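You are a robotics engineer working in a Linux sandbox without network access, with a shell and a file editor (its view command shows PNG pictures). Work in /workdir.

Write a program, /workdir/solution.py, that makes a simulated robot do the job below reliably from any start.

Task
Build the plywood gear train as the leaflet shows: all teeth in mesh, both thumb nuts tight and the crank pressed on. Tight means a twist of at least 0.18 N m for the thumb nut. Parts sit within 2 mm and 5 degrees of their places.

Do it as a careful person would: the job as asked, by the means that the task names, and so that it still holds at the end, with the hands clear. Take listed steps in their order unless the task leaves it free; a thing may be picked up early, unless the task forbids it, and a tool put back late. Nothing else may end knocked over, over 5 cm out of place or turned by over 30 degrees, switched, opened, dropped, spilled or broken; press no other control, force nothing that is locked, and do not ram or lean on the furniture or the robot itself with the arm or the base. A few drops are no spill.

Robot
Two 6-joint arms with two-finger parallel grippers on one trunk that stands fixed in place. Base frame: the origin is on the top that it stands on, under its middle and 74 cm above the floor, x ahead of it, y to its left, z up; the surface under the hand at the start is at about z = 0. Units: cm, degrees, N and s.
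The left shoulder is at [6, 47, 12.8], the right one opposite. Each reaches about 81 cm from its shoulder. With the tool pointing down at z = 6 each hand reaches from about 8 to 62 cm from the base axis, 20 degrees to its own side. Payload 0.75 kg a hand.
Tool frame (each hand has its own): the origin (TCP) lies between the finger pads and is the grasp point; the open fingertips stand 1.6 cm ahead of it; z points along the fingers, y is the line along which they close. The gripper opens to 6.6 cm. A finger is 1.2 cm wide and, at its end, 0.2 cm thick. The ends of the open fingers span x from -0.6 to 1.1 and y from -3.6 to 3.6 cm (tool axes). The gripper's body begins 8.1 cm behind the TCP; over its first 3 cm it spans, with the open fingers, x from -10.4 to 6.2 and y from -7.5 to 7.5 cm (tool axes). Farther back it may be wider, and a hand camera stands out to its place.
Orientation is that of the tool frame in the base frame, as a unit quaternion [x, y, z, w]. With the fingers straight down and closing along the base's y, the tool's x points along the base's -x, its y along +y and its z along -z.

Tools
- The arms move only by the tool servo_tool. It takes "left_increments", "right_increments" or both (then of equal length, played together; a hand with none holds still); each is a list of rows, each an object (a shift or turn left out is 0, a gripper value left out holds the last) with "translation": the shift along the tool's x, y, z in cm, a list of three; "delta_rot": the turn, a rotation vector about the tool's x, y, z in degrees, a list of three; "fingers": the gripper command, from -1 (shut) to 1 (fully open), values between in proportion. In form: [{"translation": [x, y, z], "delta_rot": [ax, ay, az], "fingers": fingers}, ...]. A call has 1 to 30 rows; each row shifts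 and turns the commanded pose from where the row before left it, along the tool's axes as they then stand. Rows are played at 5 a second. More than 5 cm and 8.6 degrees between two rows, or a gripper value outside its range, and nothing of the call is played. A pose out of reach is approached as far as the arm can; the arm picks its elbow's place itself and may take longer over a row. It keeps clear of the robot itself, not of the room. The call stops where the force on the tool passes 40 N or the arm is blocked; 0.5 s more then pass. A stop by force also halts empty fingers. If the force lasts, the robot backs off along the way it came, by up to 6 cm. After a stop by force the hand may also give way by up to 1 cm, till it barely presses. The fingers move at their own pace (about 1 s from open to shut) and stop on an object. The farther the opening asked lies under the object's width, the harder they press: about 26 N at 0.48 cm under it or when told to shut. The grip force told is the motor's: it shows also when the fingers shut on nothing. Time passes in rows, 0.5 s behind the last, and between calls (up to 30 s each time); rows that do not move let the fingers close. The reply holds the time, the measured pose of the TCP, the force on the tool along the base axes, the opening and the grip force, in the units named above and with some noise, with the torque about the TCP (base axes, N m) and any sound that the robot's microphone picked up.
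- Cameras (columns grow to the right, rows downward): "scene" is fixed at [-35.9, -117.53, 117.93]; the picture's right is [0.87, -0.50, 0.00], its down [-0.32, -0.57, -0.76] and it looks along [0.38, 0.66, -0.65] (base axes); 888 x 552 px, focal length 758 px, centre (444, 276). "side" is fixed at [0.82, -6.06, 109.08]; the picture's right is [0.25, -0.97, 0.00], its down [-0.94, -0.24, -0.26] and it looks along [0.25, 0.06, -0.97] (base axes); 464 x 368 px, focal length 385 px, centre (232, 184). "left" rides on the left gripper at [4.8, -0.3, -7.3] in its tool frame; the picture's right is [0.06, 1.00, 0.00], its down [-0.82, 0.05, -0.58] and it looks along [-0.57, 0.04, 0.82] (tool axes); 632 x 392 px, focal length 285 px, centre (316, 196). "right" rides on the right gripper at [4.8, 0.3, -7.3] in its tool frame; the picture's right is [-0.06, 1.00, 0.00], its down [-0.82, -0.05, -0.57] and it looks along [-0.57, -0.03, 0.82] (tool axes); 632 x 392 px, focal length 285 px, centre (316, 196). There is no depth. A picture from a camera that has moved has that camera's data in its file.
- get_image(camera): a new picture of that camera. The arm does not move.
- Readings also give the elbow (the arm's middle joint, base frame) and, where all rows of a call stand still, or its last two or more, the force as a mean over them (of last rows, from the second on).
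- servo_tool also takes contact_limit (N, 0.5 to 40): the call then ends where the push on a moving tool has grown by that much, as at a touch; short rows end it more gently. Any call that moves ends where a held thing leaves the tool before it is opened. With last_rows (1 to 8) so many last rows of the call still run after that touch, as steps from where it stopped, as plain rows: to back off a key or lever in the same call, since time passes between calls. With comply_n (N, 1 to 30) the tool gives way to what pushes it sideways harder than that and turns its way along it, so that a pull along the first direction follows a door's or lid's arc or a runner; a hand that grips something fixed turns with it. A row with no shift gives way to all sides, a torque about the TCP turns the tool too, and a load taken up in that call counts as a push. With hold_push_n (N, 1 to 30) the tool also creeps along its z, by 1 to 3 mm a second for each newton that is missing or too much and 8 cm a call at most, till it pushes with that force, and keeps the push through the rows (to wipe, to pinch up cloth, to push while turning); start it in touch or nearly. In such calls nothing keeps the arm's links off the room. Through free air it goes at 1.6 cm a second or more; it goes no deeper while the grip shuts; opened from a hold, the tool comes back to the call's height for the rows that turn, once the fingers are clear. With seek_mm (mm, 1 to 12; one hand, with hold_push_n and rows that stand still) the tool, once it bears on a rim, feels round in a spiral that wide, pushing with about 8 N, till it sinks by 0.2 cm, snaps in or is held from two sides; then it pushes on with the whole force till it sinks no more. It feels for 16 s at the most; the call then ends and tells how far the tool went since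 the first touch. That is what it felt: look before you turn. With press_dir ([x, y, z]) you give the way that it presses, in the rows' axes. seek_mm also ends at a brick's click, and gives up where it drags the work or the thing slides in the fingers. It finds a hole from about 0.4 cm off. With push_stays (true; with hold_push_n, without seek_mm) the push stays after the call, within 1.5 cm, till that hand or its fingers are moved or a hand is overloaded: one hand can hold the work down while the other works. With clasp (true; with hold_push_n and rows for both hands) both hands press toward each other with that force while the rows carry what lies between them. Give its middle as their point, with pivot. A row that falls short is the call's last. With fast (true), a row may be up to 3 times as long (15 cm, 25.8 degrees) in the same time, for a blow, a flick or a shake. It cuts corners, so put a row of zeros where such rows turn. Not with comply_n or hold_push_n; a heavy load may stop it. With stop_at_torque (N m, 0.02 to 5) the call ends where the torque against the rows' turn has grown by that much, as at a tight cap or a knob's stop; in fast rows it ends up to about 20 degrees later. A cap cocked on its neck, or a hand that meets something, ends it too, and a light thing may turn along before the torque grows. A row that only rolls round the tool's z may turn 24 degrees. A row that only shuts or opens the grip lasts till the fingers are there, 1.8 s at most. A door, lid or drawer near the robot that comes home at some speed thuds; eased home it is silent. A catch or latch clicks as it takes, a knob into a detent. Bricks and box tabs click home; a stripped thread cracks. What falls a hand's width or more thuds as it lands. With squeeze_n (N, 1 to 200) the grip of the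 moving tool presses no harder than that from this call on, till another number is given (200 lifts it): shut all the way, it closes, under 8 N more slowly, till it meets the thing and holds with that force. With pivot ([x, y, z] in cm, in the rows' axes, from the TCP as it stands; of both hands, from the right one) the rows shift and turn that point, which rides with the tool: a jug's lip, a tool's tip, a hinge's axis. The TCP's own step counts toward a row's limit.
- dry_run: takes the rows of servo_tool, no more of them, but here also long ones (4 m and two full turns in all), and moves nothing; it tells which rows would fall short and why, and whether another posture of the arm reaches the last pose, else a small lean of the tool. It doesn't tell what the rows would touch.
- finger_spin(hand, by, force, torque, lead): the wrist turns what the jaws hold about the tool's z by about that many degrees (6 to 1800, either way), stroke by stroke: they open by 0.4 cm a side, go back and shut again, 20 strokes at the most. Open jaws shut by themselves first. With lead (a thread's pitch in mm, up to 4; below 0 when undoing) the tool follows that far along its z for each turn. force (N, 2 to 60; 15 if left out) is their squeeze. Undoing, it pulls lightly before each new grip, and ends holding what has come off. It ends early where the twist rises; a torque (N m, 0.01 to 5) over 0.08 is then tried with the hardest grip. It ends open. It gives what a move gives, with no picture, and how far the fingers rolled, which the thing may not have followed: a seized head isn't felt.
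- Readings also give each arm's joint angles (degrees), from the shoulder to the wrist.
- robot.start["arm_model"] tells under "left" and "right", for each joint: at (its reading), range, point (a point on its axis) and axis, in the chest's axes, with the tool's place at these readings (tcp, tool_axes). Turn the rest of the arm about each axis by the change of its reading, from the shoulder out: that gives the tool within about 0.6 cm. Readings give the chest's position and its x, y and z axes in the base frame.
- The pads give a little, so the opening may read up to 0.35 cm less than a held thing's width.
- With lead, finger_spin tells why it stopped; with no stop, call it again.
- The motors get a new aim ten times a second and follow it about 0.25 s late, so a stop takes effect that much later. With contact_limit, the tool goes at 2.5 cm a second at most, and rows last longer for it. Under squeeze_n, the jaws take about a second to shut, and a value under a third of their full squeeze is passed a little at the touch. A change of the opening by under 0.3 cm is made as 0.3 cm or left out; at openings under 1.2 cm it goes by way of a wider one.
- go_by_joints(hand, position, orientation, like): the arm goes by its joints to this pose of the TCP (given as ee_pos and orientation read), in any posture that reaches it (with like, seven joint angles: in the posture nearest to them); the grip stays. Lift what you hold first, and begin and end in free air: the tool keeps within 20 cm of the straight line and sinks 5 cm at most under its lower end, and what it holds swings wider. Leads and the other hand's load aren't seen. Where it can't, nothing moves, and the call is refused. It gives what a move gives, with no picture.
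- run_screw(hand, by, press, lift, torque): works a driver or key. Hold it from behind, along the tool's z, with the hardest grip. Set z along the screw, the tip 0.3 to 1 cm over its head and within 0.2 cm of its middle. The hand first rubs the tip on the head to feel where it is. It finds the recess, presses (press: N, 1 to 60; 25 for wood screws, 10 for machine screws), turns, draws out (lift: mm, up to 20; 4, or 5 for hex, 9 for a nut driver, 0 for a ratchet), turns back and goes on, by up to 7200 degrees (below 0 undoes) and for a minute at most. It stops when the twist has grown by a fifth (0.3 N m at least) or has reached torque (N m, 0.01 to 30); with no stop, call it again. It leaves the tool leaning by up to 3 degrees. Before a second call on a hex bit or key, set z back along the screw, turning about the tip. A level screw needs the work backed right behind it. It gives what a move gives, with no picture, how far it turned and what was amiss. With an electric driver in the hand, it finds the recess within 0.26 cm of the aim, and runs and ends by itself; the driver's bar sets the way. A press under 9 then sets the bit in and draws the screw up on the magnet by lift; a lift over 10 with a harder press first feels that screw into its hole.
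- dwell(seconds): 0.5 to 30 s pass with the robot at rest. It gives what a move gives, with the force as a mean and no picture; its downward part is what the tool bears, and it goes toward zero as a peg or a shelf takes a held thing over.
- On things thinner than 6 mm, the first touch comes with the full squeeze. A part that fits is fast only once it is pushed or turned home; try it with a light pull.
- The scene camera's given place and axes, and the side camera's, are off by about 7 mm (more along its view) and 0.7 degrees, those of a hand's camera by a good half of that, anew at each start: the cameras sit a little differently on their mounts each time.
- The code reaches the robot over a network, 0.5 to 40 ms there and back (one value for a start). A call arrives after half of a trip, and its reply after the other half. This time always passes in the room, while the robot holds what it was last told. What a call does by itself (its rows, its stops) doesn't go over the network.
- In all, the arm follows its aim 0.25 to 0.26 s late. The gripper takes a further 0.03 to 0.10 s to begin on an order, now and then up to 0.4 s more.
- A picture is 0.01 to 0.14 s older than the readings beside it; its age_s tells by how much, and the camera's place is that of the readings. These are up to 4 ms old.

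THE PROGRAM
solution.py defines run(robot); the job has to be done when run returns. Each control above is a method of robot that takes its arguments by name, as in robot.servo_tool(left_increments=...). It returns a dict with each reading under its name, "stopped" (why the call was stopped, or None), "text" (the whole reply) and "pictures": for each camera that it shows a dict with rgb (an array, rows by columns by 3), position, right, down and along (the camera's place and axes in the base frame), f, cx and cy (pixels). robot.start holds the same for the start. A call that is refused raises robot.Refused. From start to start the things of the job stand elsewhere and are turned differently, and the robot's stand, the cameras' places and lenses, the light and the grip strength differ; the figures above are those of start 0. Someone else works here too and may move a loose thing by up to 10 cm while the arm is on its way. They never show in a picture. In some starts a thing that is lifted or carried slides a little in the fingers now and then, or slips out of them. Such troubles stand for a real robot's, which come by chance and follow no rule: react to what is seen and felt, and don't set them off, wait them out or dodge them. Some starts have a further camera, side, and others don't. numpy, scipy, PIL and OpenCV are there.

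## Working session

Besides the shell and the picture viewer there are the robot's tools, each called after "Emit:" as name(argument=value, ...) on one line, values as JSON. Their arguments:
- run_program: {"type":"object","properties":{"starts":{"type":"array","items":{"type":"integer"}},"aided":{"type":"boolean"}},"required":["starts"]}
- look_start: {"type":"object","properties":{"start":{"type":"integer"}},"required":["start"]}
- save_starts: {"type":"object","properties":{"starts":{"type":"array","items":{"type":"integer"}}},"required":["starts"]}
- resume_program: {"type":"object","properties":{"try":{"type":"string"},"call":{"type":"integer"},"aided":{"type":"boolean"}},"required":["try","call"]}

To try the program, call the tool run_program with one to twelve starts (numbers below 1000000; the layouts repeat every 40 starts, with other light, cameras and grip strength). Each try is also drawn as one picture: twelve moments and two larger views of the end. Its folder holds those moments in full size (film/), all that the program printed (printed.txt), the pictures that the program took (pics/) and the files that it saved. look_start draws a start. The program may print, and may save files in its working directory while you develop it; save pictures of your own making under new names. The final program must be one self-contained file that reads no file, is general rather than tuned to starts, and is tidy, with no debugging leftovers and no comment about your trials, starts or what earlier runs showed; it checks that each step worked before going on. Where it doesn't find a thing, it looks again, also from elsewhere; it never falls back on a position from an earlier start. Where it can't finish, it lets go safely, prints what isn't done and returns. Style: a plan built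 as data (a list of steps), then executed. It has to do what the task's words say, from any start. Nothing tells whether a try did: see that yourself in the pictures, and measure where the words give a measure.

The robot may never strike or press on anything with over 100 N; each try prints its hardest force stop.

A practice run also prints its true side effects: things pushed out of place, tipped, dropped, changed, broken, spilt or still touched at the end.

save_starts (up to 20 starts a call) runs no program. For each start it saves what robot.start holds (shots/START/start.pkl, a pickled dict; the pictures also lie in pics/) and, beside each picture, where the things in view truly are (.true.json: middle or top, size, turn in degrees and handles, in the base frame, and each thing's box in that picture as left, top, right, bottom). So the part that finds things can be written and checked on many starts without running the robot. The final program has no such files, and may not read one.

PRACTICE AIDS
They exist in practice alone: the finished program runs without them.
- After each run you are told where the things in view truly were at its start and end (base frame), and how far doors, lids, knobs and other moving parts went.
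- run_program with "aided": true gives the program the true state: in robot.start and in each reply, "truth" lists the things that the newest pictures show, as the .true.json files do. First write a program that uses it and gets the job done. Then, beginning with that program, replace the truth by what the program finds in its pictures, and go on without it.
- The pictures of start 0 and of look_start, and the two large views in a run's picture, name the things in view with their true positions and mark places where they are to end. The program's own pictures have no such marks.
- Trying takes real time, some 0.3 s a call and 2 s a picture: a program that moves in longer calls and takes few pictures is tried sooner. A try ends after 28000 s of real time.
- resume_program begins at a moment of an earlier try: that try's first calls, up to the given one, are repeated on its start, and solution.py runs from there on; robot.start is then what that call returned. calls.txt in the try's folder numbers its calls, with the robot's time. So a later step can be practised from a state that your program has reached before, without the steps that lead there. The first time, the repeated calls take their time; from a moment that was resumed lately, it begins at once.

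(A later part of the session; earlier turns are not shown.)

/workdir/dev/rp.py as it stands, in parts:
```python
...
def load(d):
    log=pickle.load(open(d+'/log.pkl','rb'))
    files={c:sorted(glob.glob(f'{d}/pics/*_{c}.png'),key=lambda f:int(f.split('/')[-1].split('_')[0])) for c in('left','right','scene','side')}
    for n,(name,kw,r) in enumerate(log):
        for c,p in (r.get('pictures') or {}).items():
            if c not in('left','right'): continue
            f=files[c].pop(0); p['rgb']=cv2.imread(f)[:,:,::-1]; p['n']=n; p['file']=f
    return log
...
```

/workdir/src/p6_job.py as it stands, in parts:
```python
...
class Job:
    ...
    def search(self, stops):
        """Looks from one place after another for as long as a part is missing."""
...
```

```bash
cd /workdir; cat src/p4_bench.py src/p5_ways.py
```

```text
from p3_arm import *

# ---------------------------------------------------------------- what lies where

NEEDED = {"pillar": 2, "thumb nut": 2}


class Bench:
    """What the cameras have shown of the plate, the leaflet and the parts."""

    def __init__(self):
        self.plate = self.leaflet = self.rest = None
        self.noted, self.loose, self.mounted = [], [], []

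    def obstacles(self, but=None):
        solids = FIXTURES + [item for part in self.loose + self.mounted if part is not but for item in part.solids]
        for body, pose in ((PLATE + PLATE_TABS, self.plate), (LEAFLET, self.leaflet), (BRIDGE_REST, self.rest)):
            solids += placed(body, pose) if pose is not None else []
        return solids

    def find_plate(self, shots):
        """Finds the plate from each arm's shots, and with it how each hand is misread."""
        sights = []
        for arm, taken in shots.items():
            patch = find_patch([arm.view_of(shot) for shot in taken], "plate", PLATE_TOP, 15.4, 27)
            for shot in taken if patch is not None else ():
                tip = frame(shot.reading[:3, 3])
                model = inv(tip) @ patch @ frame((2.5, -0.5, 0))
                fit = Fit(arm.view_of(shot), [(PLATE, model, False)], tip, [2, 2, 0.7, 4, 4, 4], (40, 24, 12, 6, 3))
                DEBUG("plate0", fit.view, fit, None)  # DEV
                if fit.support > 0.7 and fit.count > 380:
                    sights.append((arm, shot.reading, fit.pose @ model, fit.covariance))
        if {sight[0] for sight in sights} != set(shots):
            return
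        first = sights[0][2]
        plate = frame((*first[:2, 3], PLATE_TOP), turn(Z, heading(first[:3, 0])))
        # What the turned wrists do not explain is an error in the plate's place.
        rows, errors, weights = [np.diag([0.15] * 3 + [20] * 6)], [np.zeros(9)], np.r_[[3] * 3, [120] * 3]
        for arm, reading, seen, _ in sights:
            row = np.zeros((6, 9))
            row[:2, :2], row[:, 2] = np.eye(2), np.r_[cross(Z, reading[:3, 3] - plate[:3, 3]), Z]
            column = 3 + 3 * list(shots).index(arm)
            row[3:, column:column + 3] = Posture(arm.shoulder, reading).wrist_axes
            rows.append(row * weights[:, None])
            errors.append(difference(plate @ inv(seen) @ reading, reading) * weights)
        x, y, yaw = np.linalg.lstsq(np.vstack(rows), np.concatenate(errors), rcond=None)[0][:3]
        self.plate = nudged(plate, np.array([-x, -y, 0, 0, 0, -yaw]))
        for arm, reading, seen, covariance in sights:
            arm.misreading.learn(reading, self.plate @ inv(seen) @ reading, covariance)

    def find_leaflet(self, views):
        patch = find_patch(views, "paper", 0, 3, 42)
        if patch is not None:
            self.leaflet = patch @ frame((-1.5, 0, 0))

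    def locate(self, arm, shot):
        """The view of a shot, set right by the plate and what is mounted on it if enough of them shows."""
        view, tool = arm.view_of(shot), arm.true_pose(shot.reading)
        tip, held = frame(tool[:3, 3]), placed(arm.held.kind.body, tool @ arm.hold) if arm.held else []
        model = [(PLATE, inv(tip) @ self.plate, False)]
        model += [(part.kind.body, inv(tip) @ part.pose, 0 < part.kind.period < 360) for part in self.mounted]
        fit = Fit(view, model, tip, [0.4, 0.4, 0.4, 1, 1, 1], (14, 7, 3), held)
        DEBUG("locate", view, fit, None)  # DEV
        if fit.support < 0.5 or fit.count < 50:
            return view
        LOG('  locate', fit.count, round(fit.support, 2), difference(tip, fit.pose) * [1, 1, 1, 57, 57, 57], np.degrees(fit.spins[abs(fit.spins) > 0.002]))  # DEV
        for part, spin in zip(self.mounted, fit.spins[1:]):
            if length(part.pose[:3, 3] - view.eye) < 24:
                part.pose = spun(part.pose, np.degrees(spin))
        correction = tip @ inv(fit.pose)
        arm.misreading.learn(shot.reading, correction @ tool, fit.covariance)
        return view.seen_from(correction @ view.pose)

    def ground(self, view, pixel, height):
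        """Where a mark so high above the plate or the table lies."""
        point = view.on_level(pixel, PLATE_TOP + height)
        if PLATE[0].room(carry(inv(self.plate), [point]) * (1, 1, 0) - Z * 0.5)[0] < 0:
            return point
        return view.on_level(pixel, height)

    def guesses(self, view, kind, pixel, area):
        """The poses worth trying for a part whose first mark is a patch in the picture."""
        colours, marks = zip(*kind.marks)
        steps = np.arange(-7, 8) * 0.08 * np.sqrt(kind.patch) / 2
        shifts = np.array([(x, y, 0) for x in steps for y in steps])
        for rest in kind.rests:
            point = self.ground(view, pixel, carry(rest, marks[0])[2])
            local = carry(inv(view.pose), point)
            size = area * local[2] ** 3 / length(local) / view.f ** 2 / kind.patch
            if not (0.3 < size < 2.0 and -4 < point[0] < 68 and abs(point[1]) < 64 and length(local) < 60):
                continue
            if hidden(point[None], view.eye, self.backdrop(), 0.1).any():
                continue
            spins = np.arange(0, (kind.period or 1) if rest[2, 2] > 0.9 else 360, 4.5)
            poses = [frame(axes=turn(Z, spin)) @ rest for spin in spins]
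            poses = [shifted(pose, point - carry(pose, marks[0])) for pose in poses]
            points = np.array([carry(pose, marks) for pose in poses])[:, None] + shifts[:, None]
            scores = np.mean([view.vote(points[:, :, k], colour) for k, colour in enumerate(colours)], axis=0)
            scores -= 0.05 * np.linalg.norm(shifts, axis=1)
            best = scores.max(1)
            for k in np.argsort(-best)[:8] if len(spins) < 10 else np.argsort(-best)[:9:3]:
                if best[k] > 0.12:
                    yield shifted(poses[k], shifts[scores[k].argmax()])

    def backdrop(self):
        """Solids whose colours could be taken for a loose part's."""
        solids = FIXTURES + placed(PLATE[1:], self.plate) + [item for part in self.mounted for item in part.solids]
        return solids + (placed(LEAFLET, shifted(self.leaflet, X)) if self.leaflet is not None else [])

    def sightings(self, view, kinds):
        """What looks like loose parts of these kinds in a view. Where two kinds suit, both are trusted less."""
        found, blockers = [], placed(PLATE, self.plate) + [item for part in self.mounted for item in part.solids]
        for kind in kinds:
            for pixel, area in view.blobs(kind.marks[0][0]):
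                fits = []
                for guess in self.guesses(view, kind, pixel, area):
                    reach = int(np.clip(0.9 * view.f / length(guess[:3, 3] - view.eye), 5, 16))
                    fits.append(fit_body(view, kind.body, guess, [0.8, 0.8, 0.25, 1, 1, 8], (reach, 4), blockers))
                if fits:
                    best = max(fits, key=lambda fit: fit.count * fit.support)
                    fit = fit_body(view, kind.body, best.pose, [0.5, 0.5, 0.15, 0.7, 0.7, 5], (4, 3), blockers)
                    DEBUG('sight', view, fit, kind)  # DEV
                    if fit.count > 22 and fit.support > (0.6 if fit.count < 100 else 0.5):
                        found.append(Part(kind, fit.pose, fit.support - length(fit.pose[:3, 3] - view.eye) / 100))
        rivals = [max((other.trust for other in found if other.kind is not part.kind and overlap(part, other)),
                      default=-1) for part in found]
        return [replace(part, trust=part.trust - 1.5 * max(0, rival + 0.2 - part.trust))
                for part, rival in zip(found, rivals)]

    def refit(self, view, part):
        """Looks for a loose part close to where it is thought to lie. Returns whether it is there."""
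        kind, blockers = part.kind, self.obstacles(but=part)[len(FIXTURES):]
        blockers = [(solid, pose) for solid, pose in blockers if length(pose[:3, 3] - part.pose[:3, 3]) < 15]
        spins = (0,) if kind.period in (0, 360) else np.arange(0, kind.period, 6)
        fits = [fit_body(view, kind.body, spun(part.pose, spin), [0.8, 0.8, 0.3, 1, 1, 5], (20, 10, 4), blockers)
                for spin in wrap(np.array(spins), kind.period or 360)]
        best = max(fits, key=lambda fit: fit.count * fit.support)
        fit = fit_body(view, kind.body, best.pose, [0.4, 0.4, 0.3, 1, 1, 4], (5, 3), blockers)
        DEBUG("refit", view, fit, kind)  # DEV
        LOG('  refit', fit.count, round(fit.support, 2), difference(fit.pose, part.pose) * [1, 1, 1, 57, 57, 57], fit.pose[:3, 3])  # DEV
        if fit.support > 0.6 and fit.count > 30 and abs(fit.pose[2, 3] - part.pose[2, 3]) < 0.7:
            part.pose = fit.pose
        return part.pose is fit.pose

    def inspect(self, view, kind, seat):
        """The pose of a part that sits at or above its seat, or None if the view does not show it there."""
        blockers = placed(PLATE, self.plate) + [item for part in self.mounted for item in part.solids]
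        spins = wrap(np.arange(0, kind.period % 360 or 1, 9), kind.period or 360)
        fits = [fit_body(view, kind.body, shifted(spun(seat, spin), rise * Z), [0.08, 0.08, 0.4, 1, 1, 6], (10, 5, 3),
                         blockers) for rise in (0, 0.6, 1.2) for spin in spins]
        fit = max(fits, key=lambda fit: fit.support)
        DEBUG("inspect", view, fit, kind)  # DEV
        LOG('  inspect', fit.count, round(fit.support, 2), difference(fit.pose, seat) * [1, 1, 1, 57, 57, 57])  # DEV
        return fit.pose if fit.support > 0.55 and fit.count > 25 else None

    def wanted(self):
        """How many parts of each kind are yet to be mounted."""
        counts = {kind: NEEDED.get(name, 1) - sum(part.kind is kind for part in self.mounted)
                  for name, kind in KINDS.items()}
        return {kind: count for kind, count in counts.items() if count > 0}

    def missing(self):
        return [kind for kind, count in self.wanted().items() if sum(part.kind is kind for part in self.loose) < count]

    def register(self, view):
        """Takes note of the loose parts in a view."""
        self.noted += self.sightings(view, self.wanted())
        self.sort_out()

    def sort_out(self):
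        """Takes the best seen of all that was noted to be the loose parts, as far as they have room."""
        wanted, self.loose = self.wanted(), []
        for part in sorted(self.noted, key=lambda part: -part.trust - 0.04 * part.kind.radius):
            if wanted.get(part.kind) and not any(overlap(part, other) for other in self.loose):
                wanted[part.kind] -= 1
                self.loose.append(part)
                if part.kind.name == "bridge" and self.rest is None:
                    self.rest = part.pose

    def lay(self, part):
        """Takes note of a part that a hand has let go."""
        self.noted.append(replace(part, trust=1.0))
        self.sort_out()

    def forget(self, part):
        """Strikes out all sightings of a part at its place."""
        self.noted = [other for other in self.noted if not (other.kind is part.kind and overlap(part, other))]
        self.loose = [other for other in self.loose if other in self.noted]


def overlap(part, other):
    """Whether two parts would lie in each other."""
    for a, b in ((part, other), (other, part)):
        middle = carry(b.pose, [b.kind.marks[0][1]])
        for solid, pose in a.solids:
            level = middle * (1, 1, 0) + Z * carry(pose, Z * np.mean(solid.span))[2]
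            if solid.room(carry(inv(pose), level))[0] < 0.7:
                return True
    return False
from p4_bench import *

# ---------------------------------------------------------------- choosing grips and ways

TRAVEL = 9.3       # height that the hand and its load keep on their way
BACK_OFF = 6.0     # from so far behind its grip the hand looks at a part
TABLE = placed([block((-100, 200), (-200, 200), (-50, -0.1))], UPRIGHT)
TILTS = (0, 10, 20, 30, 40, 47, -12, -22, -30)


def clearance(poses, points, obstacles):
    """For each pose of the tool, the least room between points that ride with it and the obstacles."""
    cloud = np.vstack([carry(pose, points) for pose in poses])
    room = np.min([solid.room(carry(inv(pose), cloud)) for solid, pose in obstacles], axis=0)
    return room.reshape(len(poses), -1).min(1)


def raised(tool, points):
    """The tool's pose at the height for travelling."""
    return shifted(tool, Z * max(0.0, TRAVEL - carry(tool, points)[:, 2].min()))


def backed(tool, distance):
    return tool @ frame((0, 0, -distance))


def span_of(part):
    """The width of a part between the pads, and the opening with which the hand comes and goes."""
    width = part.kind.width if part.upright else part.kind.fallen[2]
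    return width, min(width + 1.5, FULL_OPENING)


def grips(part, tilt, offset=0.0, yaws=None):
    """Poses of the tool that hold a part as it lies."""
    kind, (sine, cosine) = part.kind, np.abs(radial(np.radians(tilt))[1::-1])
    if part.upright:
        (low, high), base, yaws = kind.grip, levelled(part.pose), yaws or kind.yaws
    else:
        place = carry(part.pose, (kind.fallen[0], 0, kind.fallen[1]))
        base = frame((*place[:2], part.pose[2, 3] - kind.body[0].radius), turn(Z, heading(part.pose[:3, 2])))
        (low, high), yaws = (0.2, 2.0), (0, 180)
    depth = min(0.65, (high - low) / 2)
    pad = FINGERTIP * (kind.name != "thumb nut", 0, 1) - depth * Z
    point = np.array([0, offset, low + depth * cosine + 0.49 * sine])
    return [base @ frame(point - attitude(yaw, tilt) @ pad, attitude(yaw, tilt)) for yaw in yaws]


def cheapest(arm, tools, opening, obstacles, load=(), approach=(0,)):
    """The cost of the easiest of some poses of the tool, and its number; the cost is infinite if none will do."""
    hand, costs = hand_points(opening), np.full(len(tools), np.inf)
    points = np.vstack([hand, *load])
    for k, tool in enumerate(tools):
        posture = Posture(arm.shoulder, tool)
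        if posture.possible and all(Posture(arm.shoulder, raised(backed(tool, back), points)).possible
                                    for back in {0, approach[-1]}):
            costs[k] = ((posture.roll / 110) ** 2 + (posture.twist / 50) ** 2 + angle_between(tool[:3, 2], -Z) / 20
                        + max(0, posture.span - 52) / 5 + apart(tool, arm.reading)[1] / 150)
    chosen = np.flatnonzero(np.isfinite(costs))
    if len(chosen):
        room = clearance([backed(tools[k], back) for k in chosen for back in approach], hand, obstacles + TABLE)
        room = room.reshape(len(chosen), -1).min(1)
        costs[chosen] += np.where(room < 0.3, np.inf, 6 * np.maximum(0, 1.2 - room))
    return costs.min(), int(costs.argmin())


@dataclass
class Transfer:
    """How one arm brings a part to one of some goals."""
    cost: float
    arm: Arm
    part: Part
    tilt: float
    offset: float
    yaws: tuple
    goals: list

    def grip(self, obstacles):
        """The cost of the best grip on the part where it now lies, and that grip."""
        tools = grips(self.part, self.tilt, self.offset, self.yaws)
        cost, k = cheapest(self.arm, tools, span_of(self.part)[1], obstacles, approach=(0, 3, BACK_OFF))
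        return cost, tools[k]


def transfers(arms, part, obstacles, tilts):
    """The ways to take a part, each with the part's pose in the hand."""
    kind = part.kind
    groups = [(yaw,) for yaw in kind.yaws] if kind.period == 360 and part.upright else [None]
    for arm, tilt, offset, yaws in product(arms, tilts, kind.offsets, groups):
        transfer = Transfer(0, arm, part, tilt, offset, yaws, [])
        transfer.cost, tool = transfer.grip(obstacles)
        if np.isfinite(transfer.cost):
            yield transfer, inv(tool) @ part.pose


def best_transfer(options, goals, obstacles):
    """The easiest of the ways to take a part that also gets it to a goal, or None."""
    best = None
    for transfer, hold in sorted(options, key=lambda option: option[0].cost):
        if best and transfer.cost > best.cost:
            break
        part, tools = transfer.part, [goal @ inv(hold) for goal in goals]
        cost = transfer.cost + abs(transfer.offset) / 3 + cheapest(
            transfer.arm, tools, span_of(part)[1], obstacles, [carry(hold, part.kind.points)])[0]
        if cost < (best.cost if best else np.inf):
            best = replace(transfer, cost=cost, goals=goals)
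    return best


def standing_poses(part, spot):
    """Poses in which a part may be let go to stand at a spot. One that has lain on its side may still lean."""
    leans = (0,) if part.upright else (-19, 19)
    return [frame(spot + Z * part.kind.body[0].radius * abs(np.sin(np.radians(lean))), turn(Z, spin) @ turn(X, lean))
            for spin in range(0, 360, 15) for lean in leans]


def free_spots(part, goal, arms, obstacles):
    """Free places on the table, those first that suit the arm nearest to the part and the one nearest to its goal."""
    spots = np.array([(x, y, 0) for x in range(8, 58, 3) for y in range(-42, 43, 3)], float)
    spots = spots[clearance(list(map(frame, spots)), [0.1 * Z], obstacles) > part.kind.radius + 2.5]
    users = [min(arms, key=lambda arm: length(arm.shoulder - pose[:3, 3])) for pose in (part.pose, goal)]
    return sorted(spots, key=lambda spot: length(spot - goal[:3, 3]) / 8 + sum(
        max(0, abs(length(spot - arm.shoulder) - 40) - 8) ** 2 / 8 for arm in users))


def plan_transfer(arms, part, goals, tilts, obstacles):
    """The next transfer of a part: to a goal, or to a free spot from which it gets there more easily. Or None."""
    def onward(pose, targets, allowed):
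        return best_transfer(transfers(arms, Part(part.kind, pose), obstacles, allowed), targets, obstacles)

    direct = best_transfer(transfers(arms, part, obstacles, tilts), goals, obstacles) if part.upright else None
    if direct and direct.cost < 5 or part.kind.name == "bridge":
        return direct
    options, spots = list(transfers(arms, part, obstacles, TILTS)), free_spots(part, goals[0], arms, obstacles)
    plans = [(direct.cost - 4, direct)] if direct else []
    steep = [(transfer, hold) for transfer, hold in options if angle_between(hold[:3, 2], -Z) < 68]
    for spot in spots[:60:1 if part.upright else 3]:
        first = best_transfer(steep, standing_poses(part, spot), obstacles)
        second = first and onward(frame(spot, goals[0][:3, :3]), goals, tilts)
        if second:
            plans.append((first.cost + second.cost, first))
        if len(plans) > 3:
            break
    # Where a fallen part cannot be stood up as it lies, it is first laid somewhere else.
    for spot, spin in product(spots[:80:4], range(0, 360, 45)) if not plans and not part.upright else ():
        lying = frame(spot + Z * part.kind.body[0].radius, turn(Z, spin) @ part.pose[:3, :3])
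        second = onward(lying, standing_poses(part, spot), (40, -30))
        first = second and best_transfer(options, [lying], obstacles)
        if first:
            plans.append((first.cost + 2 * second.cost, first))
        if len(plans) > 5:
            break
    return min(plans, key=lambda plan: plan[0])[1] if plans else None


def way_to(arm, goal, obstacles):
    """Poses that lead a hand and its load to a goal: up, across, and down."""
    points = np.vstack([hand_points(FULL_OPENING)] + ([carry(arm.hold, arm.held.kind.points)] if arm.held else []))
    tall = [(solid, pose) for solid, pose in obstacles if solid.span[1] > 8]
    ends = [raised(pose, points) for pose in (arm.pose, goal)]
    enough, ways = min(2.5, clearance(ends, points, tall).min() - 0.2), []
    for pull, lift in ((0, 0), (0, 4), (6, 0), (6, 5), (12, 5), (-6, 5), (12, 12), (18, 8)):
        vias = [arm.from_polar(arm.polar(end) + (0, -pull, lift, 0, 0, 0)) for end in ends] if pull or lift else []
        way = [ends[0], *vias, ends[1]]
        poses = [pose for start, end in zip(way, way[1:]) for pose in arm.route(start, end)]
        room = min(clearance(poses, points, tall).min(), enough)
        room -= 3 * (not all(Posture(arm.shoulder, pose).possible for pose in poses[2:-2]))
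        room -= max(0, TRAVEL - 0.8 - min(carry(pose, points)[:, 2].min() for pose in poses))
        ways.append((room, way))
        if room >= enough:
            break
    way = [arm.pose] + max(ways, key=lambda item: item[0])[1] + [goal]
    return [pose for before, pose in zip(way, way[1:-1]) if max(apart(before, pose)) > 0.3] + [goal]
```

```bash
cd /workdir; cat src/p6_job.py src/hooks.py src/x_scr.py src/build.py dev/g.py
```

```text
from p5_ways import *

# ---------------------------------------------------------------- the job


@dataclass
class Step:
    """Puts a part on a peg, its underside at a height above the plate."""
    part: str
    peg: str
    seat: float = 0.0
    tilts: tuple = (0, 10, 20, -12)  # of the hand that mounts it
    spin: float = None               # the way it faces on the plate, if that is given
    mesh: tuple = None               # its teeth, the gear that they engage, and that gear's teeth
    finish: str = "lower"            # the method that takes it from the peg's tip to its seat
    entry: float = 0.5               # once it is so far below the tip, it is on the peg

    def __str__(self):
        return f"{self.part} on the {self.peg}"


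PLAN = [
    Step("short spacer", "middle axle"),
    Step("tall spacer", "right axle"),
    Step("yellow gear", "left axle"),
    Step("blue gear", "front axle", mesh=(14, "yellow gear", 20)),
    Step("green gear", "middle axle", 1.1, mesh=(20, "yellow gear", 10)),
    Step("red gear", "right axle", 2.2, mesh=(18, "green gear", 10)),
    Step("pillar", "left stud"),
    Step("pillar", "right stud"),
    Step("bridge", "both studs", 4.1, tilts=(0, 10, 20, 30), spin=0),
    Step("thumb nut", "left stud", 4.7, tilts=(0,), finish="screw", entry=0.3),
    Step("thumb nut", "right stud", 4.7, tilts=(0,), finish="screw", entry=0.3),
    Step("crank", "shaft", 3.05, tilts=(0,), spin=-90, finish="press", entry=0.2),
]

# Where the left hand looks from, as x, y, yaw and tilt; the right hand mirrors it.
LOOKOUTS = [(28, 48, -85, 0), (29, 35, -85, 0), (28, 22, -80, 0), (24, 9, -80, 0), (12, 24, 0, -12)]
MORE_LOOKOUTS = [(44, 42, 0, 8), (44, 22, 0, 8), (32, 16, 0, 0), (20, 12, 0, 0), (14, 6, -80, 0), (4, 22, -70, 0),
                 (24, 40, 0, -12)]
PARKING = (28, 47, 0, 0)
TIGHT = 0.2  # N m beyond the wrist's friction
SWING = 150  # the wrist rolls so far to either side in a stroke


class Job:
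    def __init__(self, robot):
        self.robot, self.bench = robot, Bench()
        self.arms = [Arm(robot, side) for side in ("left", "right")]
        self.out = list(self.arms)  # the arms that are not parked

    # ------------------------------------------------------------ getting about

    def station(self, arm, stop, height):
        x, y, yaw, tilt = stop
        return frame((x, y * arm.sign, height), attitude(yaw * arm.sign, tilt))

    def park(self, arm):
        arm.move(*way_to(arm, self.station(arm, PARKING, 22), self.bench.obstacles()))
        self.out.remove(arm)

    def travel(self, arm, goal, **options):
        for other in [other for other in self.out if other is not arm]:
            self.park(other)
        self.out = [arm]
        arm.move(*way_to(arm, goal, self.bench.obstacles()), **options)

    def look(self, arm):
        """The view from where a hand stands. The hand learns from it where it is and how it holds its part."""
        shot = arm.photograph()
        if arm.held and not arm.refit_hold(shot):
            raise Trouble(f"the {arm.held.kind.name} is not in the hand as it should be")
        return self.bench.locate(arm, shot)

    # ------------------------------------------------------------ finding things

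    def tour(self, arm, stops):
        for stop in stops:
            self.travel(arm, self.station(arm, stop, 26), opening=FULL_OPENING)
            yield arm.photograph()

    def survey(self):
        bench, shots = self.bench, {}
        for arm in self.arms[::-1]:
            shots[arm] = list(self.tour(arm, LOOKOUTS))
            arm.calibrate(shots[arm])
        bench.find_plate(shots)
        if bench.plate is None:
            for arm in self.arms:
                shots[arm] += self.tour(arm, MORE_LOOKOUTS[2:5])
            bench.find_plate(shots)
        if bench.plate is None:
            raise Trouble("the plate was not found")
        views = [bench.locate(arm, shot) for arm in self.arms for shot in shots[arm]]
        bench.find_leaflet(views)
        for view in views:
            bench.register(view)
        self.search(MORE_LOOKOUTS)
        LOG('survey', bench.plate[:2, 3], [(p.kind.name, p.pose[:3, 3].round(1).tolist(), round(float(p.trust), 2)) for p in bench.loose])  # DEV

    def search(self, stops):
        """Looks from one place after another for as long as a part is missing."""
        for arm in sorted(self.arms, key=lambda arm: arm not in self.out):
            for stop in stops:
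                if not self.bench.missing():
                    return
                LOG('search', [k.name for k in self.bench.missing()])  # DEV
                self.travel(arm, self.station(arm, stop, 26), opening=FULL_OPENING)
                self.bench.register(self.look(arm))

    def look_round(self, arm):
        """Looks for what is missing, first from above the place where a hand is."""
        for part in self.bench.noted:
            part.trust = min(part.trust, 0.3 + 0.1 * part.trust)
        above = shifted(arm.pose, Z * (22 - arm.pose[2, 3]))
        if Posture(arm.shoulder, above).possible:
            self.travel(arm, above, opening=FULL_OPENING)
        self.bench.register(self.look(arm))
        self.search(LOOKOUTS + MORE_LOOKOUTS)

    # ------------------------------------------------------------ taking and setting down

    def take(self, transfer):
        """Takes a part up. Returns False if it turns out to lie so that a new plan is needed."""
        arm, part, bench = transfer.arm, transfer.part, self.bench
        (width, opening), planned = span_of(part), replace(part)
        self.travel(arm, backed(transfer.grip(bench.obstacles(part))[1], BACK_OFF), opening=opening)
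        if not bench.refit(self.look(arm), part):
            bench.forget(part)
            raise Trouble(f"the {part.kind.name} is no longer where it was")
        cost, tool = transfer.grip(bench.obstacles(part))
        if not np.isfinite(cost) or apart(planned.pose, part.pose)[0] > 2:
            return False
        arm.move(backed(tool, 4), tool, step=1.5)
        bench.refit(self.look(arm), part)
        tool = min(grips(part, transfer.tilt, transfer.offset, transfer.yaws), key=lambda grip: apart(grip, tool)[1])
        arm.settle(tool, [FINGERTIP], 0.12, 4, upward=0.6)
        arm.set_fingers(0)
        LOG('  closed', arm.opening, width)  # DEV
        if abs(arm.opening - width + 0.15) > 0.5:
            arm.set_fingers(opening)
            raise Trouble(f"the hand did not get hold of the {part.kind.name}")
        hold = inv(arm.pose) @ (levelled(part.pose) if part.upright else part.pose)
        arm.held, arm.hold = part, shifted(hold, -Y * (hold[1, 3] if part.upright else 0))
        bench.forget(part)
        bench.forget(planned)
        arm.shift(2 * Z)
        return True

    def let_go(self, arm):
        part = arm.held
        arm.set_fingers(min(arm.opening + 1.5, FULL_OPENING))
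        part.pose, arm.held = arm.pose @ arm.hold, None
        return part

    def choose(self, arm, goals):
        """The goal to which a hand brings its part most easily."""
        cost, k = cheapest(arm, [goal @ inv(arm.hold) for goal in goals], min(arm.opening + 1.5, FULL_OPENING),
                           self.bench.obstacles(), [carry(arm.hold, arm.held.kind.points)])
        if not np.isfinite(cost):
            raise Trouble(f"the {arm.side} hand cannot get there with the {arm.held.kind.name}")
        return goals[k]

    def set_down(self, arm, goals):
        goal = self.choose(arm, goals)
        self.travel(arm, shifted(goal, 2.5 * Z) @ inv(arm.hold))
        shot = arm.photograph()
        arm.refit_hold(shot)
        self.bench.locate(arm, shot)
        lowest = carry(goal, arm.held.kind.points)[:, 2].min()
        arm.move(shifted(goal, -Z * (lowest + 0.05)) @ inv(arm.hold), step=0.8)
        part = self.let_go(arm)
        if part.upright:
            part.pose = levelled(shifted(part.pose, -Z * part.pose[2, 3]))
        self.bench.lay(part)
        arm.move(backed(arm.pose, BACK_OFF), step=2)

    # ------------------------------------------------------------ mounting

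    def goals(self, step):
        """The poses in which a step's part may end."""
        seat = self.bench.plate @ frame((*PEGS[step.peg][:2], step.seat))
        if step.spin is not None:
            return [spun(seat, step.spin)]
        if not step.mesh:
            return [spun(seat, spin) for spin in range(0, 360, 12)]
        teeth, name, other_teeth = step.mesh
        other = inv(seat) @ next(part.pose for part in self.bench.mounted if part.kind.name == name)
        towards = heading(other[:3, 3])
        phase = (towards + 180 - heading(other[:3, 0])) * other_teeth / 360
        return [spun(seat, towards + (k + phase - 0.5) * 360 / teeth) for k in range(teeth)]

    def aim(self, arm, step, height):
        """The pose of the tool that holds its part at a height over the plate, in line with the nearest goal."""
        held = arm.pose @ arm.hold
        goal = min(self.goals(step), key=lambda goal: apart(goal, held)[1])
        if not arm.held.kind.period:
            goal = spun(goal, heading(inv(goal)[:3, :3] @ held[:3, 0]))
        return shifted(goal, Z * (height - step.seat)) @ inv(arm.hold)

    def height(self, arm):
        """Of the held part's underside over the plate."""
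        return (arm.pose @ arm.hold)[2, 3] - PLATE_TOP

    def sink(self, arm, step, height, enough):
        """Inches the held part down toward a height. Returns whether it gets down far enough."""
        for _ in range(3):
            arm.inch(self.aim(arm, step, max(height, self.height(arm) - 0.6)), arm.hold[:3, 3])
            LOG('  sink', round(self.height(arm) - enough, 2), (arm.pose @ arm.hold)[:2, 3] - self.goals(step)[0][:2, 3], arm.force)  # DEV
            if self.height(arm) < enough:
                return True
        return False

    def line_up(self, arm, step, height, near, tries):
        self.look(arm)
        arm.settle(self.aim(arm, step, height), carry(arm.hold, arm.held.kind.points), near, tries)

    def thread(self, arm, step):
        """Gets the held part onto the tip of its peg."""
        tip = PEGS[step.peg][2]
        for attempt in range(5):
            self.line_up(arm, step, tip + 0.25, 0.07, 5)
            if self.sink(arm, step, tip - 0.8, tip - step.entry):
                return
            if attempt:
                self.look(arm)
                reply = arm.push(6, seek_mm=3)
                LOG('  seek', round(self.height(arm) - tip, 2), (arm.pose @ arm.hold)[:2, 3] - self.goals(step)[0][:2, 3], reply['text'][reply['text'].find('chest axes') + 60:])  # DEV
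                self.look(arm)
                if self.height(arm) < tip - step.entry:
                    return
            arm.move(self.aim(arm, step, tip + 0.7), step=0.5)
        raise Trouble(f"the {step.part} does not go onto the {step.peg}")

    def lower(self, arm, step):
        """Lowers the held part along its peg to its seat; a gear is rocked if its teeth land on others."""
        for _ in range(5):
            arm.move(self.aim(arm, step, step.seat + (1.0 if step.mesh else 0.3)), step=0.6)
            if step.mesh:
                self.line_up(arm, step, step.seat + 0.95, 0.08, 3)
            if self.sink(arm, step, step.seat - 0.15, step.seat + 0.2):
                return
            for degrees in (5, -10, 5) if step.mesh else ():
                arm.roll(degrees, 1.0)
            self.look(arm)
            if self.height(arm) < step.seat + 0.2:
                return
        raise Trouble(f"the {step.part} does not go down")

    def screw(self, arm, step):
        """Turns the held nut down stroke by stroke, till a fresh grip meets the twist that counts as tight."""
        over_seat = self.goals(step)[0][:3, 3] + Z * (0.35 + FINGERTIP[2])
        for _ in range(14):
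            arm.relax()
            if arm.posture.roll < 0 and arm.roll(36, 3, stop_at_torque=TIGHT):
                LOG('  tight', self.robot.log[-1][2][arm.side + '_moment'], arm.posture.roll)  # DEV
                return
            arm.roll(SWING - arm.posture.roll, stop_at_torque=TIGHT)
            LOG('  stroke', round(carry(arm.pose, FINGERTIP)[2] - 6.5, 2), self.robot.log[-1][2][arm.side + '_moment'], round(arm.posture.roll), arm.opening, self.robot.log[-1][2][arm.side + '_grip_force'])  # DEV
            arm.set_fingers(arm.held.kind.width + 1.0)
            arm.roll(-30 * round((SWING + arm.posture.roll) / 30))
            arm.settle(frame(over_seat, attitude(heading(-arm.pose[:3, 0]))), [FINGERTIP], 0.16, 4, upward=1)
            arm.set_fingers(0)
        raise Trouble(f"the {step} does not come tight")

    def press(self, arm, step):
        self.look(arm)
        for force in (6, 12, 20):
            reply = arm.push(force)
            LOG('  press', round(self.height(arm) - step.seat, 2), arm.force, reply['text'][reply['text'].find('chest axes') + 60:])  # DEV
            self.look(arm)
            LOG('  pressed', round(self.height(arm) - step.seat, 2))  # DEV

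    def mount(self, arm, step):
        """Brings the held part to its seat and lets go. Returns whether it is then seen to sit there."""
        bench, goal, tip = self.bench, self.choose(arm, self.goals(step)), PEGS[step.peg][2]
        self.travel(arm, shifted(goal, Z * (tip + 2.2 - step.seat)) @ inv(arm.hold))
        self.look(arm)
        arm.move(self.aim(arm, step, tip + 0.6), step=0.6)
        self.thread(arm, step)
        getattr(self, step.finish)(arm, step)
        part = self.let_go(arm)
        seat = min(self.goals(step), key=lambda goal: apart(goal, part.pose)[1])
        arm.shift(Z * max(tip + 1 - step.seat, 3), step=1.5)
        part.pose = bench.inspect(self.look(arm), part.kind, seat)
        if part.pose is None:
            raise Trouble(f"the {step} is not to be seen")
        if part.pose[2, 3] - seat[2, 3] > 0.25:
            bench.lay(part)
            return False
        part.pose = frame(seat[:3, 3], levelled(part.pose)[:3, :3])
        bench.mounted.append(part)
        return True

    # ------------------------------------------------------------ carrying out a step

    def advance(self, step):
        """Brings a step's part to its seat or nearer to it. Returns whether the step is done."""
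        bench, goals = self.bench, self.goals(step)
        parts = [part for part in bench.loose if part.kind.name == step.part]
        plans = (plan_transfer(self.arms, part, goals, step.tilts, bench.obstacles(part))
                 for part in sorted(parts, key=lambda part: -part.pose[1, 3]))
        transfer = next(filter(None, plans), None)
        if transfer is None:
            raise Trouble(f"no way was found to bring the {step.part}" if parts else f"the {step.part} was not found")
        LOG('transfer', step, transfer.arm.side, transfer.tilt, round(transfer.cost, 1), transfer.goals is goals)  # DEV
        if not self.take(transfer):
            return False
        if transfer.goals is goals:
            return self.mount(transfer.arm, step)
        self.set_down(transfer.arm, transfer.goals)
        return False

    def recover(self):
        """After trouble: the working hand comes up, puts aside what it still holds, and looks round."""
        arm, = self.out
        arm.play([{}] * 3)
        if arm.opening < 0.8:
            arm.held = None
        arm.shift(Z * max(0.0, TRAVEL + 3 - arm.pose[2, 3]))
        if arm.held:
            part, obstacles = Part(arm.held.kind, arm.pose @ arm.hold), self.bench.obstacles()
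            spots = free_spots(part, part.pose, [arm], obstacles)
            self.set_down(arm, [pose for spot in spots[:6] for pose in standing_poses(part, spot)])
        self.look_round(arm)

    def perform(self, step):
        troubles = []
        for _ in range(9):
            try:
                if self.advance(step):
                    return
            except Trouble as trouble:
                LOG('TROUBLE', trouble)  # DEV
                troubles.append(trouble)
                if len(troubles) > 3:
                    raise
                self.recover()
        raise Trouble(f"the {step.part} does not stay in its place")

    def withdraw(self):
        """Opens and parks the hands."""
        for arm in list(self.out):
            if arm.held:
                self.let_go(arm)
            self.park(arm)


def run(robot):
    job, to_do = Job(robot), list(PLAN)
    try:
        job.survey()
        while to_do:
            job.perform(to_do[0])
            to_do.pop(0)
    except (Trouble, robot.Refused) as trouble:
        print(f"Stopped, because {trouble}. Not done:", "; ".join(map(str, to_do)))
    job.withdraw()
# DEV hooks
import pickle as _pickle, time as _time, traceback as _tb
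_plain_run = run
class _Logged:
    def __init__(s, robot):
        s.r, s.start, s.Refused, s.log = robot, robot.start, robot.Refused, [('start', {}, _strip(robot.start))]
        s.t, s.ov, s.lines = 0, {}, []
    def __getattr__(s, name):
        def call(**kw):
            try: reply = getattr(s.r, name)(**kw)
            except s.r.Refused as e:
                s.log.append((name, kw, {'refused': str(e)})); LOG('REFUSED', name, e); raise
            s.log.append((name, kw, _strip(reply))); s.t = reply.get('time_s', s.t)
            odd = {k: v for k, v in reply.items() if not k.startswith(('left', 'right', 'chest', 'text', 'pict', 'stopp', 'time', 'truth', 'taken', 'stops so', 'the '))}
            if odd: LOG('HEARD', odd)
            if reply.get('stopped'): LOG('STOPPED', name, reply['stopped'])
            return reply
        return call
def _strip(reply):
    return {k: ({c: {a: b for a, b in p.items() if a != 'rgb'} for c, p in v.items()} if k == 'pictures' else v) for k, v in reply.items()}
def _log(*a):
    _ROBOT.lines.append(f'[{len(_ROBOT.log) - 1} {_ROBOT.t:.0f}s] ' + ' '.join(str(x) for x in a))
def _mark(tag, view, fit, kind):
    if tag not in ('sight', 'plate0') and hasattr(fit, 'debug'):
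        _ROBOT.ov.setdefault(len(_ROBOT.log) - 1, []).append((tag, np.float32(fit.debug[0]), fit.debug[1]))
def run(robot):
    global _ROBOT
    np.set_printoptions(precision=2, suppress=True, linewidth=200)
    _ROBOT = _Logged(robot); LOGS[:] = [_log]; HOOK[:] = [_mark]
    try: _plain_run(_ROBOT)
    except Exception: LOG(_tb.format_exc()); print(_tb.format_exc()[-400:])
    finally:
        print(sum('TROUBLE' in l for l in _ROBOT.lines), 'troubles')
        LOG('END cpu', round(_time.process_time()))
        _pickle.dump(_ROBOT.log, open('log.pkl', 'wb')); _pickle.dump(_ROBOT.ov, open('ov.pkl', 'wb'))
        open('dbg.txt', 'w').write('\n'.join(_ROBOT.lines) + '\n')
_states = {}
def _dump(job, label):
    P = lambda p: (p.kind.name, p.pose, p.trust)
    b = job.bench
    _states[len(_ROBOT.log) - 1 + _BASE[0]] = _pickle.dumps(dict(label=label, plate=b.plate, leaflet=b.leaflet, rest=b.rest, loose=[P(p) for p in b.loose], noted=[P(p) for p in b.noted if p not in b.loose], mounted=[P(p) for p in b.mounted],
        out=[a.side for a in job.out], arms=[dict(mis=dict(a.misreading.__dict__), mount=a.mount, white=a.white, aim=a.aim, hold=a.hold, held=a.held and P(a.held)) for a in job.arms]))
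    _pickle.dump(_states, open('states.pkl', 'wb')); LOG('STATE', len(_ROBOT.log) - 1 + _BASE[0], label)
_BASE = [0]
def _wrap(name):
    plain = getattr(Job, name)
    def method(job, *a):
        if job.bench.plate is not None: _dump(job, f'{name} {a[-1]}')
        return plain(job, *a)
    setattr(Job, name, method)
for _n in ('perform', 'mount', 'screw', 'press', 'advance')[1:]:
    if hasattr(Job, _n): _wrap(_n)
def resumed(robot, folder, call):
    s = _pickle.loads(_pickle.load(open(f'/workdir/runs/{folder}/states.pkl', 'rb'))[call]); _BASE[0] = call
    robot.start = {**robot.dwell(seconds=0.5), 'pictures': _pickle.load(open('/workdir/shots/0/start.pkl', 'rb'))['pictures']}
    job = Job(robot); b = job.bench; P = lambda p: Part(KINDS[p[0]], *p[1:])
    b.plate, b.leaflet, b.rest, b.loose, b.mounted = s['plate'], s['leaflet'], s['rest'], [P(p) for p in s['loose']], [P(p) for p in s['mounted']]
    b.noted = b.loose + [P(p) for p in s.get('noted', [])]
    job.out = [a for a in job.arms if a.side in s['out']]
    for a, d in zip(job.arms, s['arms']):
        a.misreading.__dict__.update(d['mis']); a.mount, a.white, a.aim, a.hold, a.held = d['mount'], d['white'], d['aim'], d['hold'], d['held'] and P(d['held'])
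    return job
def run(robot):
    job = resumed(robot, '013_start18', 169); arm = job.arms[0]; step = PLAN[9]; tip = 5.7
    arm.held = None; arm.aim = arm.reading
    def tell(tag):
        r = robot.log[-1][2]
        LOG(tag, round(carry(arm.pose, FINGERTIP)[2] - 1.8, 2), 'q7', r['left_joint angles'][6], Posture(arm.shoulder, arm.reading).roll.round(), 'F', r['left_contact_force'], 'M', r['left_moment'], r['left_width'], r['left_grip_force'], r['stopped'])
    def pic():
        r = robot.get_image(camera='left'); LOG('truth', [t for t in r.get('truth', []) if 'nut' in str(t)])
    def place(h, x):
        job.look(arm)
        goal = frame(job.goals(step)[0][:3, 3] + Z * (h - 4.7 + 1.62), attitude(heading(-arm.pose[:3, 0]))) @ frame((-x, 0, 0))
        for _ in range(5):
            arm.inch(goal, FINGERTIP)
            LOG('   at', difference(arm.pose, goal) * [1, 1, 1, 57, 57, 57])
            if length(difference(arm.pose, goal)[:3]) < 0.12: break
    arm.roll(-60); place(5.3, 0)
    for k in range(3):
        arm.set_fingers(0); arm.roll(300); arm.set_fingers(3.7); arm.roll(-300)
    arm.set_fingers(0); arm.roll(200); tell('x'); pic()
    for h, x, per, sq in ((5.3, 0, 3, 18), (4.92, 0, 3, 18), (4.92, 0.28, 3, 18), (4.92, 0.28, 23, 18), (4.92, 0, 3, 200), (4.92, 0.28, 3, 200), (4.92, 0.28, 23, 200)):
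        arm.set_fingers(3.7); arm.roll(-75); place(h, x)
        arm.set_fingers(0, squeeze_n=sq); arm.play([{}] * 3); tell(f'grip {h} {x} {per} {sq}')
        arm.roll(75, per, **({'pivot': [x, 0, 0]} if x else {})); arm.aim = arm.reading; tell('rolled'); pic()
import sys,re
args=sys.argv[1:]; final='final' in args
files=[a for a in args if a.endswith('.py')]
import glob,os
os.chdir('/workdir/src')
base=sorted(f for f in glob.glob('p[0-8]_*.py'))
out=[]
for f in base+files+([] if final else ['hooks.py']):
    t=open(f).read()
    t=re.sub(r'^from p\d_\w+ import \*\n\n?','',t,flags=re.M)
    if final: t=''.join(l for l in t.splitlines(True) if '# DEV' not in l)
    out.append(t.strip('\n'))
open('/workdir/solution.py','w').write('\n\n\n'.join(out)+'\n')
print(sum(t.count('\n') for t in out),'lines')
"""g.py RUN [from to] [regex] : capped view of dbg.txt"""
import sys,re,glob
a=sys.argv[1:]; lo,hi=(int(a[1]),int(a[2])) if len(a)>2 and a[1].isdigit() else (0,9999)
pat=a[-1] if len(a)>1 and not a[-1].isdigit() else '.'
for d in sorted(glob.glob(f'/workdir/runs/{a[0]}*' if '_' not in a[0] else f'/workdir/runs/{a[0]}')):
    out=[]
    for l in open(d+'/dbg.txt'):
        m=re.match(r'\[(\d+) ',l)
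        if m and lo<=int(m[1])<=hi and re.search(pat,l) and not re.search("'taken'|'stops so far|STATE" if pat!='STATE' else "xxxx",l):
            l=re.sub(r'^\[(\d+) \d+s\] +',r'\1 ',l.rstrip()); l=re.sub(r' \(the readings.*|; the commanded.*|servo_tool stopped in ','',l); l=re.sub(r' +',' ',l).replace('[ ','[').replace(' ]',']')
            out.append(re.sub(r'(?<![\d])0\.','.',l)[:130])
    print('==',d.split('/')[-1]); print('\n'.join(out[:60]))
```

```bash
cd /workdir; python dev/g.py 018_start3 76 100 'settle|STOP|closed|transfer|refit'; python - <<'E'
import pickle,numpy as np
np.set_printoptions(precision=2,suppress=True,linewidth=200)
L=pickle.load(open('runs/018_start3/log.pkl','rb'))
print(L[0][2]['arm_model']['left'] if 'arm_model' in L[0][2] else L[0][2].keys())
for i in range(78,90):
    n,kw,r=L[i]
    print(i,n,len(kw.get('left_increments',[])),r.get('left_ee_pos'),r.get('left_joint angles'),r.get('left_elbow'),[k for k in r if not k.startswith(('left','right','chest','text','pict','stopp','time'))])
print(L[82][2]['text'])
E
```

```text
== 018_start3
79 transfer tall spacer on the right axle left 0 .3 False
81 refit 106 .95 [.11 .08 .04 .29 -.21 .01] [12.21 33.51 .01]
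83 refit 104 .93 [-.01 .02 .02 .06 -.17 -.01] [12.2 33.53 .02]
84 settle 1.245 [-.15 -.02 2.06 -.14 .32 -.13]
85 settle 1.256 [-.1 .1 2.07 .35 .62 .22]
86 settle 1.375 [-.25 .02 2.24 .59 .65 -.03]
87 settle 1.255 [-.16 .07 2.06 .51 .44 -.03]
89 closed .0 2.0
94 transfer tall spacer on the right axle left 0 .2 False
96 refit 104 .94 [.11 .09 .06 .4 -.45 -.] [12.16 33.45 .01]
98 refit 106 .95 [.04 .08 .01 .13 -.26 .] [12.21 33.53 .02]
99 settle 1.176 [-.07 -.1 1.95 .08 -.06 -.12]
100 settle 1.294 [-.12 .19 2.12 .68 .2 -.02]
{'at': [50.14, 6.72, 0.0, 79.08, -0.01, 95.36, 49.83], 'range': [[-175.0, 175.0], [-104.0, 70.0], [0.0, 0.0], [2.0, 178.0], [-175.0, 175.0], [-105.0, 126.0], [-175.0, 175.0]], 'point': [[6.0, 47.0, -4.8], [6.0, 47.0, 0.0], [6.0, 47.0, 0.0], [12.04, 39.76, 29.1], [24.83, 24.45, 30.56], [31.22, 16.8, 31.29], [31.09, 16.96, 20.82]], 'axis': [[0.0, 0.0, -1.0], [0.7676, 0.641, 0.0], [0.0, 0.0, 0.0], [0.7676, 0.641, 0.0], [-0.6393, 0.7655, -0.0732], [0.7676, 0.641, 0.0002], [0.0128, -0.0157, 0.9998]], 'slides': [False, False, False, False, False, False, False], 'tcp': [30.97, 17.11, 11.32], 'tool_axes': [[-0.9999, 0.0045, 0.0121], [0.0047, 0.9999, 0.0156], [-0.012, 0.0157, -0.9998]]}
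78 servo_tool 6 [35.37, -0.11, 9.22] [59.2, 35.8, 0.0, 63.4, -3.3, 70.7, 20.7] [17.49, 27.8, 33.7] []
79 get_image 0 None None None ['taken']
80 servo_tool 15 [12.44, 33.75, 8.01] [63.3, -34.7, 0.0, 150.1, 0.6, 65.2, 20.5] [0.48, 57.91, 40.9] []
81 get_image 0 None None None ['taken']
82 servo_tool 6 [12.31, 33.79, 4.27] [63.0, -28.2, 0.0, 154.6, 1.2, 55.2, 19.9] [1.89, 55.0, 42.1] []
83 get_image 0 None None None ['taken']
84 servo_tool 4 [12.27, 33.75, 4.24] [63.0, -28.2, 0.0, 154.7, 1.5, 55.0, 19.5] [1.89, 55.0, 42.1] []
85 servo_tool 21 [12.32, 33.86, 4.26] [62.5, -27.9, 0.0, 154.5, 1.6, 55.5, 19.4] [1.9, 54.81, 42.09] []
86 servo_tool 22 [12.17, 33.79, 4.43] [63.1, -28.1, 0.0, 154.3, 1.6, 56.1, 19.7] [1.99, 54.91, 42.1] []
87 servo_tool 24 [12.26, 33.84, 4.25] [63.1, -28.1, 0.0, 154.6, 1.3, 55.6, 19.9] [1.99, 54.91, 42.1] []
88 servo_tool 22 [12.38, 33.91, 4.27] [62.7, -27.9, 0.0, 154.5, 1.1, 55.7, 19.3] [2.0, 54.81, 42.1] []
89 servo_tool 1 [12.41, 33.97, 4.22] [62.6, -27.8, 0.0, 154.5, 1.1, 55.6, 19.3] [2.0, 54.7, 42.1] []
time_s: 161.2
left_ee_pos: [12.31, 33.79, 4.27]
left_orientation: [0.362, 0.932, 0.003, -0.016]
left_contact_force: [-1.0, -1.9, 4.2]
left_moment: [0.09, 0.02, -0.02]
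left_width: 3.38
left_grip_force: 0.1
left_joint angles: [63.0, -28.2, 0.0, 154.6, 1.2, 55.2, 19.9]
left_elbow: [1.89, 55.0, 42.1]
left hand out of reach, approached as far as the arm can: row 4 (row 4: the arm would meet the robot's body; short by 0.8 cm and 0.0 degrees)
right_ee_pos: [27.47, -47.18, 21.8]
right_orientation: [0.002, 1.0, 0.008, -0.003]
right_contact_force: [-0.2, 0.5, 0.7]
right_moment: [-0.03, -0.03, 0.0]
right_width: 6.59
right_grip_force: 0.0
right_joint angles: [-1.3, -27.2, 0.0, 118.0, 0.9, 89.6, -1.2]
right_elbow: [-2.41, -46.79, 42.21]
left joints allow a turn about the tool's z of: [60.0, 0.0]
chest position: [-0.0, 0.0, 12.79]
chest axes: [[1.0, 0.0, 0.0], [0.0, 1.0, 0.0], [0.0, 0.0, 1.0]]
```

```bash
cd /workdir; ls shots/0 shots/0/pics; python - <<'E'
import json,glob,numpy as np
rows=[]
for s in range(40):
    seen={}
    for f in glob.glob(f'shots/{s}/pics/*.true.json'):
        d=json.load(open(f))
        things=d if isinstance(d,list) else d.get('things',d)
        for t in things:
            seen[t['name']]=t
    if s==0: print(list(seen.items())[:3]); print(list(seen))
    for n,t in seen.items():
        p=np.array(t.get('middle',t.get('top')))
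        rows.append((s,n,p))
ds=sorted((min(np.hypot(p[0]-6,abs(p[1])-47),99),s,n,p.round(1).tolist()) for s,n,p in rows)
for d in ds[:14]: print(round(d[0],1),*d[1:])
ds=sorted((np.hypot(p[0],p[1]),s,n,p.round(1).tolist()) for s,n,p in rows)
for d in ds[:14]: print(round(d[0],1),*d[1:])
E
grep -l "out of reach" runs/018*/log.pkl; python - <<'E'
import pickle,glob,re,collections
for f in sorted(glob.glob('/workdir/runs/01[4-8]*/log.pkl')):
    L=pickle.load(open(f,'rb'))
    out=[]
    for i,(n,kw,r) in enumerate(L):
        m=re.search(r'out of reach.*',r.get('text',''))
        if m: out.append((i,m.group(0)[50:150]))
    if out: print(f[14:30],len(out),out[:4])
E
```

```text
shots/0:
pics
start.pkl

shots/0/pics:
000_left.json
000_left.png
000_left.true.json
000_right.json
000_right.png
000_right.true.json
000_scene.json
000_scene.png
000_scene.true.json
000_side.json
000_side.png
000_side.true.json
[('short spacer', {'name': 'short spacer', 'centre': [28.4, 14.0, 0.6], 'size': [2.0, 2.0, 1.1], 'yaw': 21.0, 'tilt': 0, 'foot_top_z': [0.0, 1.1], 'box': [307, 0, 326, 8]}), ('tall spacer', {'name': 'tall spacer', 'centre': [28.4, 27.4, 1.1], 'size': [2.0, 2.0, 2.2], 'yaw': -133.0, 'tilt': 0, 'foot_top_z': [0.0, 2.2], 'box': [437, 0, 467, 18]}), ('black pillar', {'name': 'black pillar', 'centre': [16.8, -8.5, 2.1], 'size': [2.0, 2.0, 4.1], 'yaw': -48.0, 'tilt': 0, 'foot_top_z': [0.0, 4.1]})]
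['short spacer', 'tall spacer', 'black pillar', 'blue gear', 'yellow gear', 'green gear', 'red gear', 'gear bridge', 'thumb nut', 'orange crank', 'bridge rest', 'leaflet']
runs/018_start3/log.pkl
018_start3/log.p 6 [(82, "w 4 (row 4: the arm would meet the robot's body; short by 0.8 cm and 0.0 degrees)"), (97, "w 6 (row 6: the arm would meet the robot's body; short by 1.3 cm and 0.0 degrees)"), (112, "w 5 (row 5: the arm would meet the robot's body; short by 0.5 cm and 0.0 degrees)"), (114, "w 1 (row 1: the arm would meet the robot's body; short by 0.5 cm and 0.0 degrees)")]Traceback (most recent call last):
  File "<stdin>", line 14, in <module>
  File "<stdin>", line 14, in <genexpr>
IndexError: too many indices for array: array is 0-dimensional, but 1 were indexed
```

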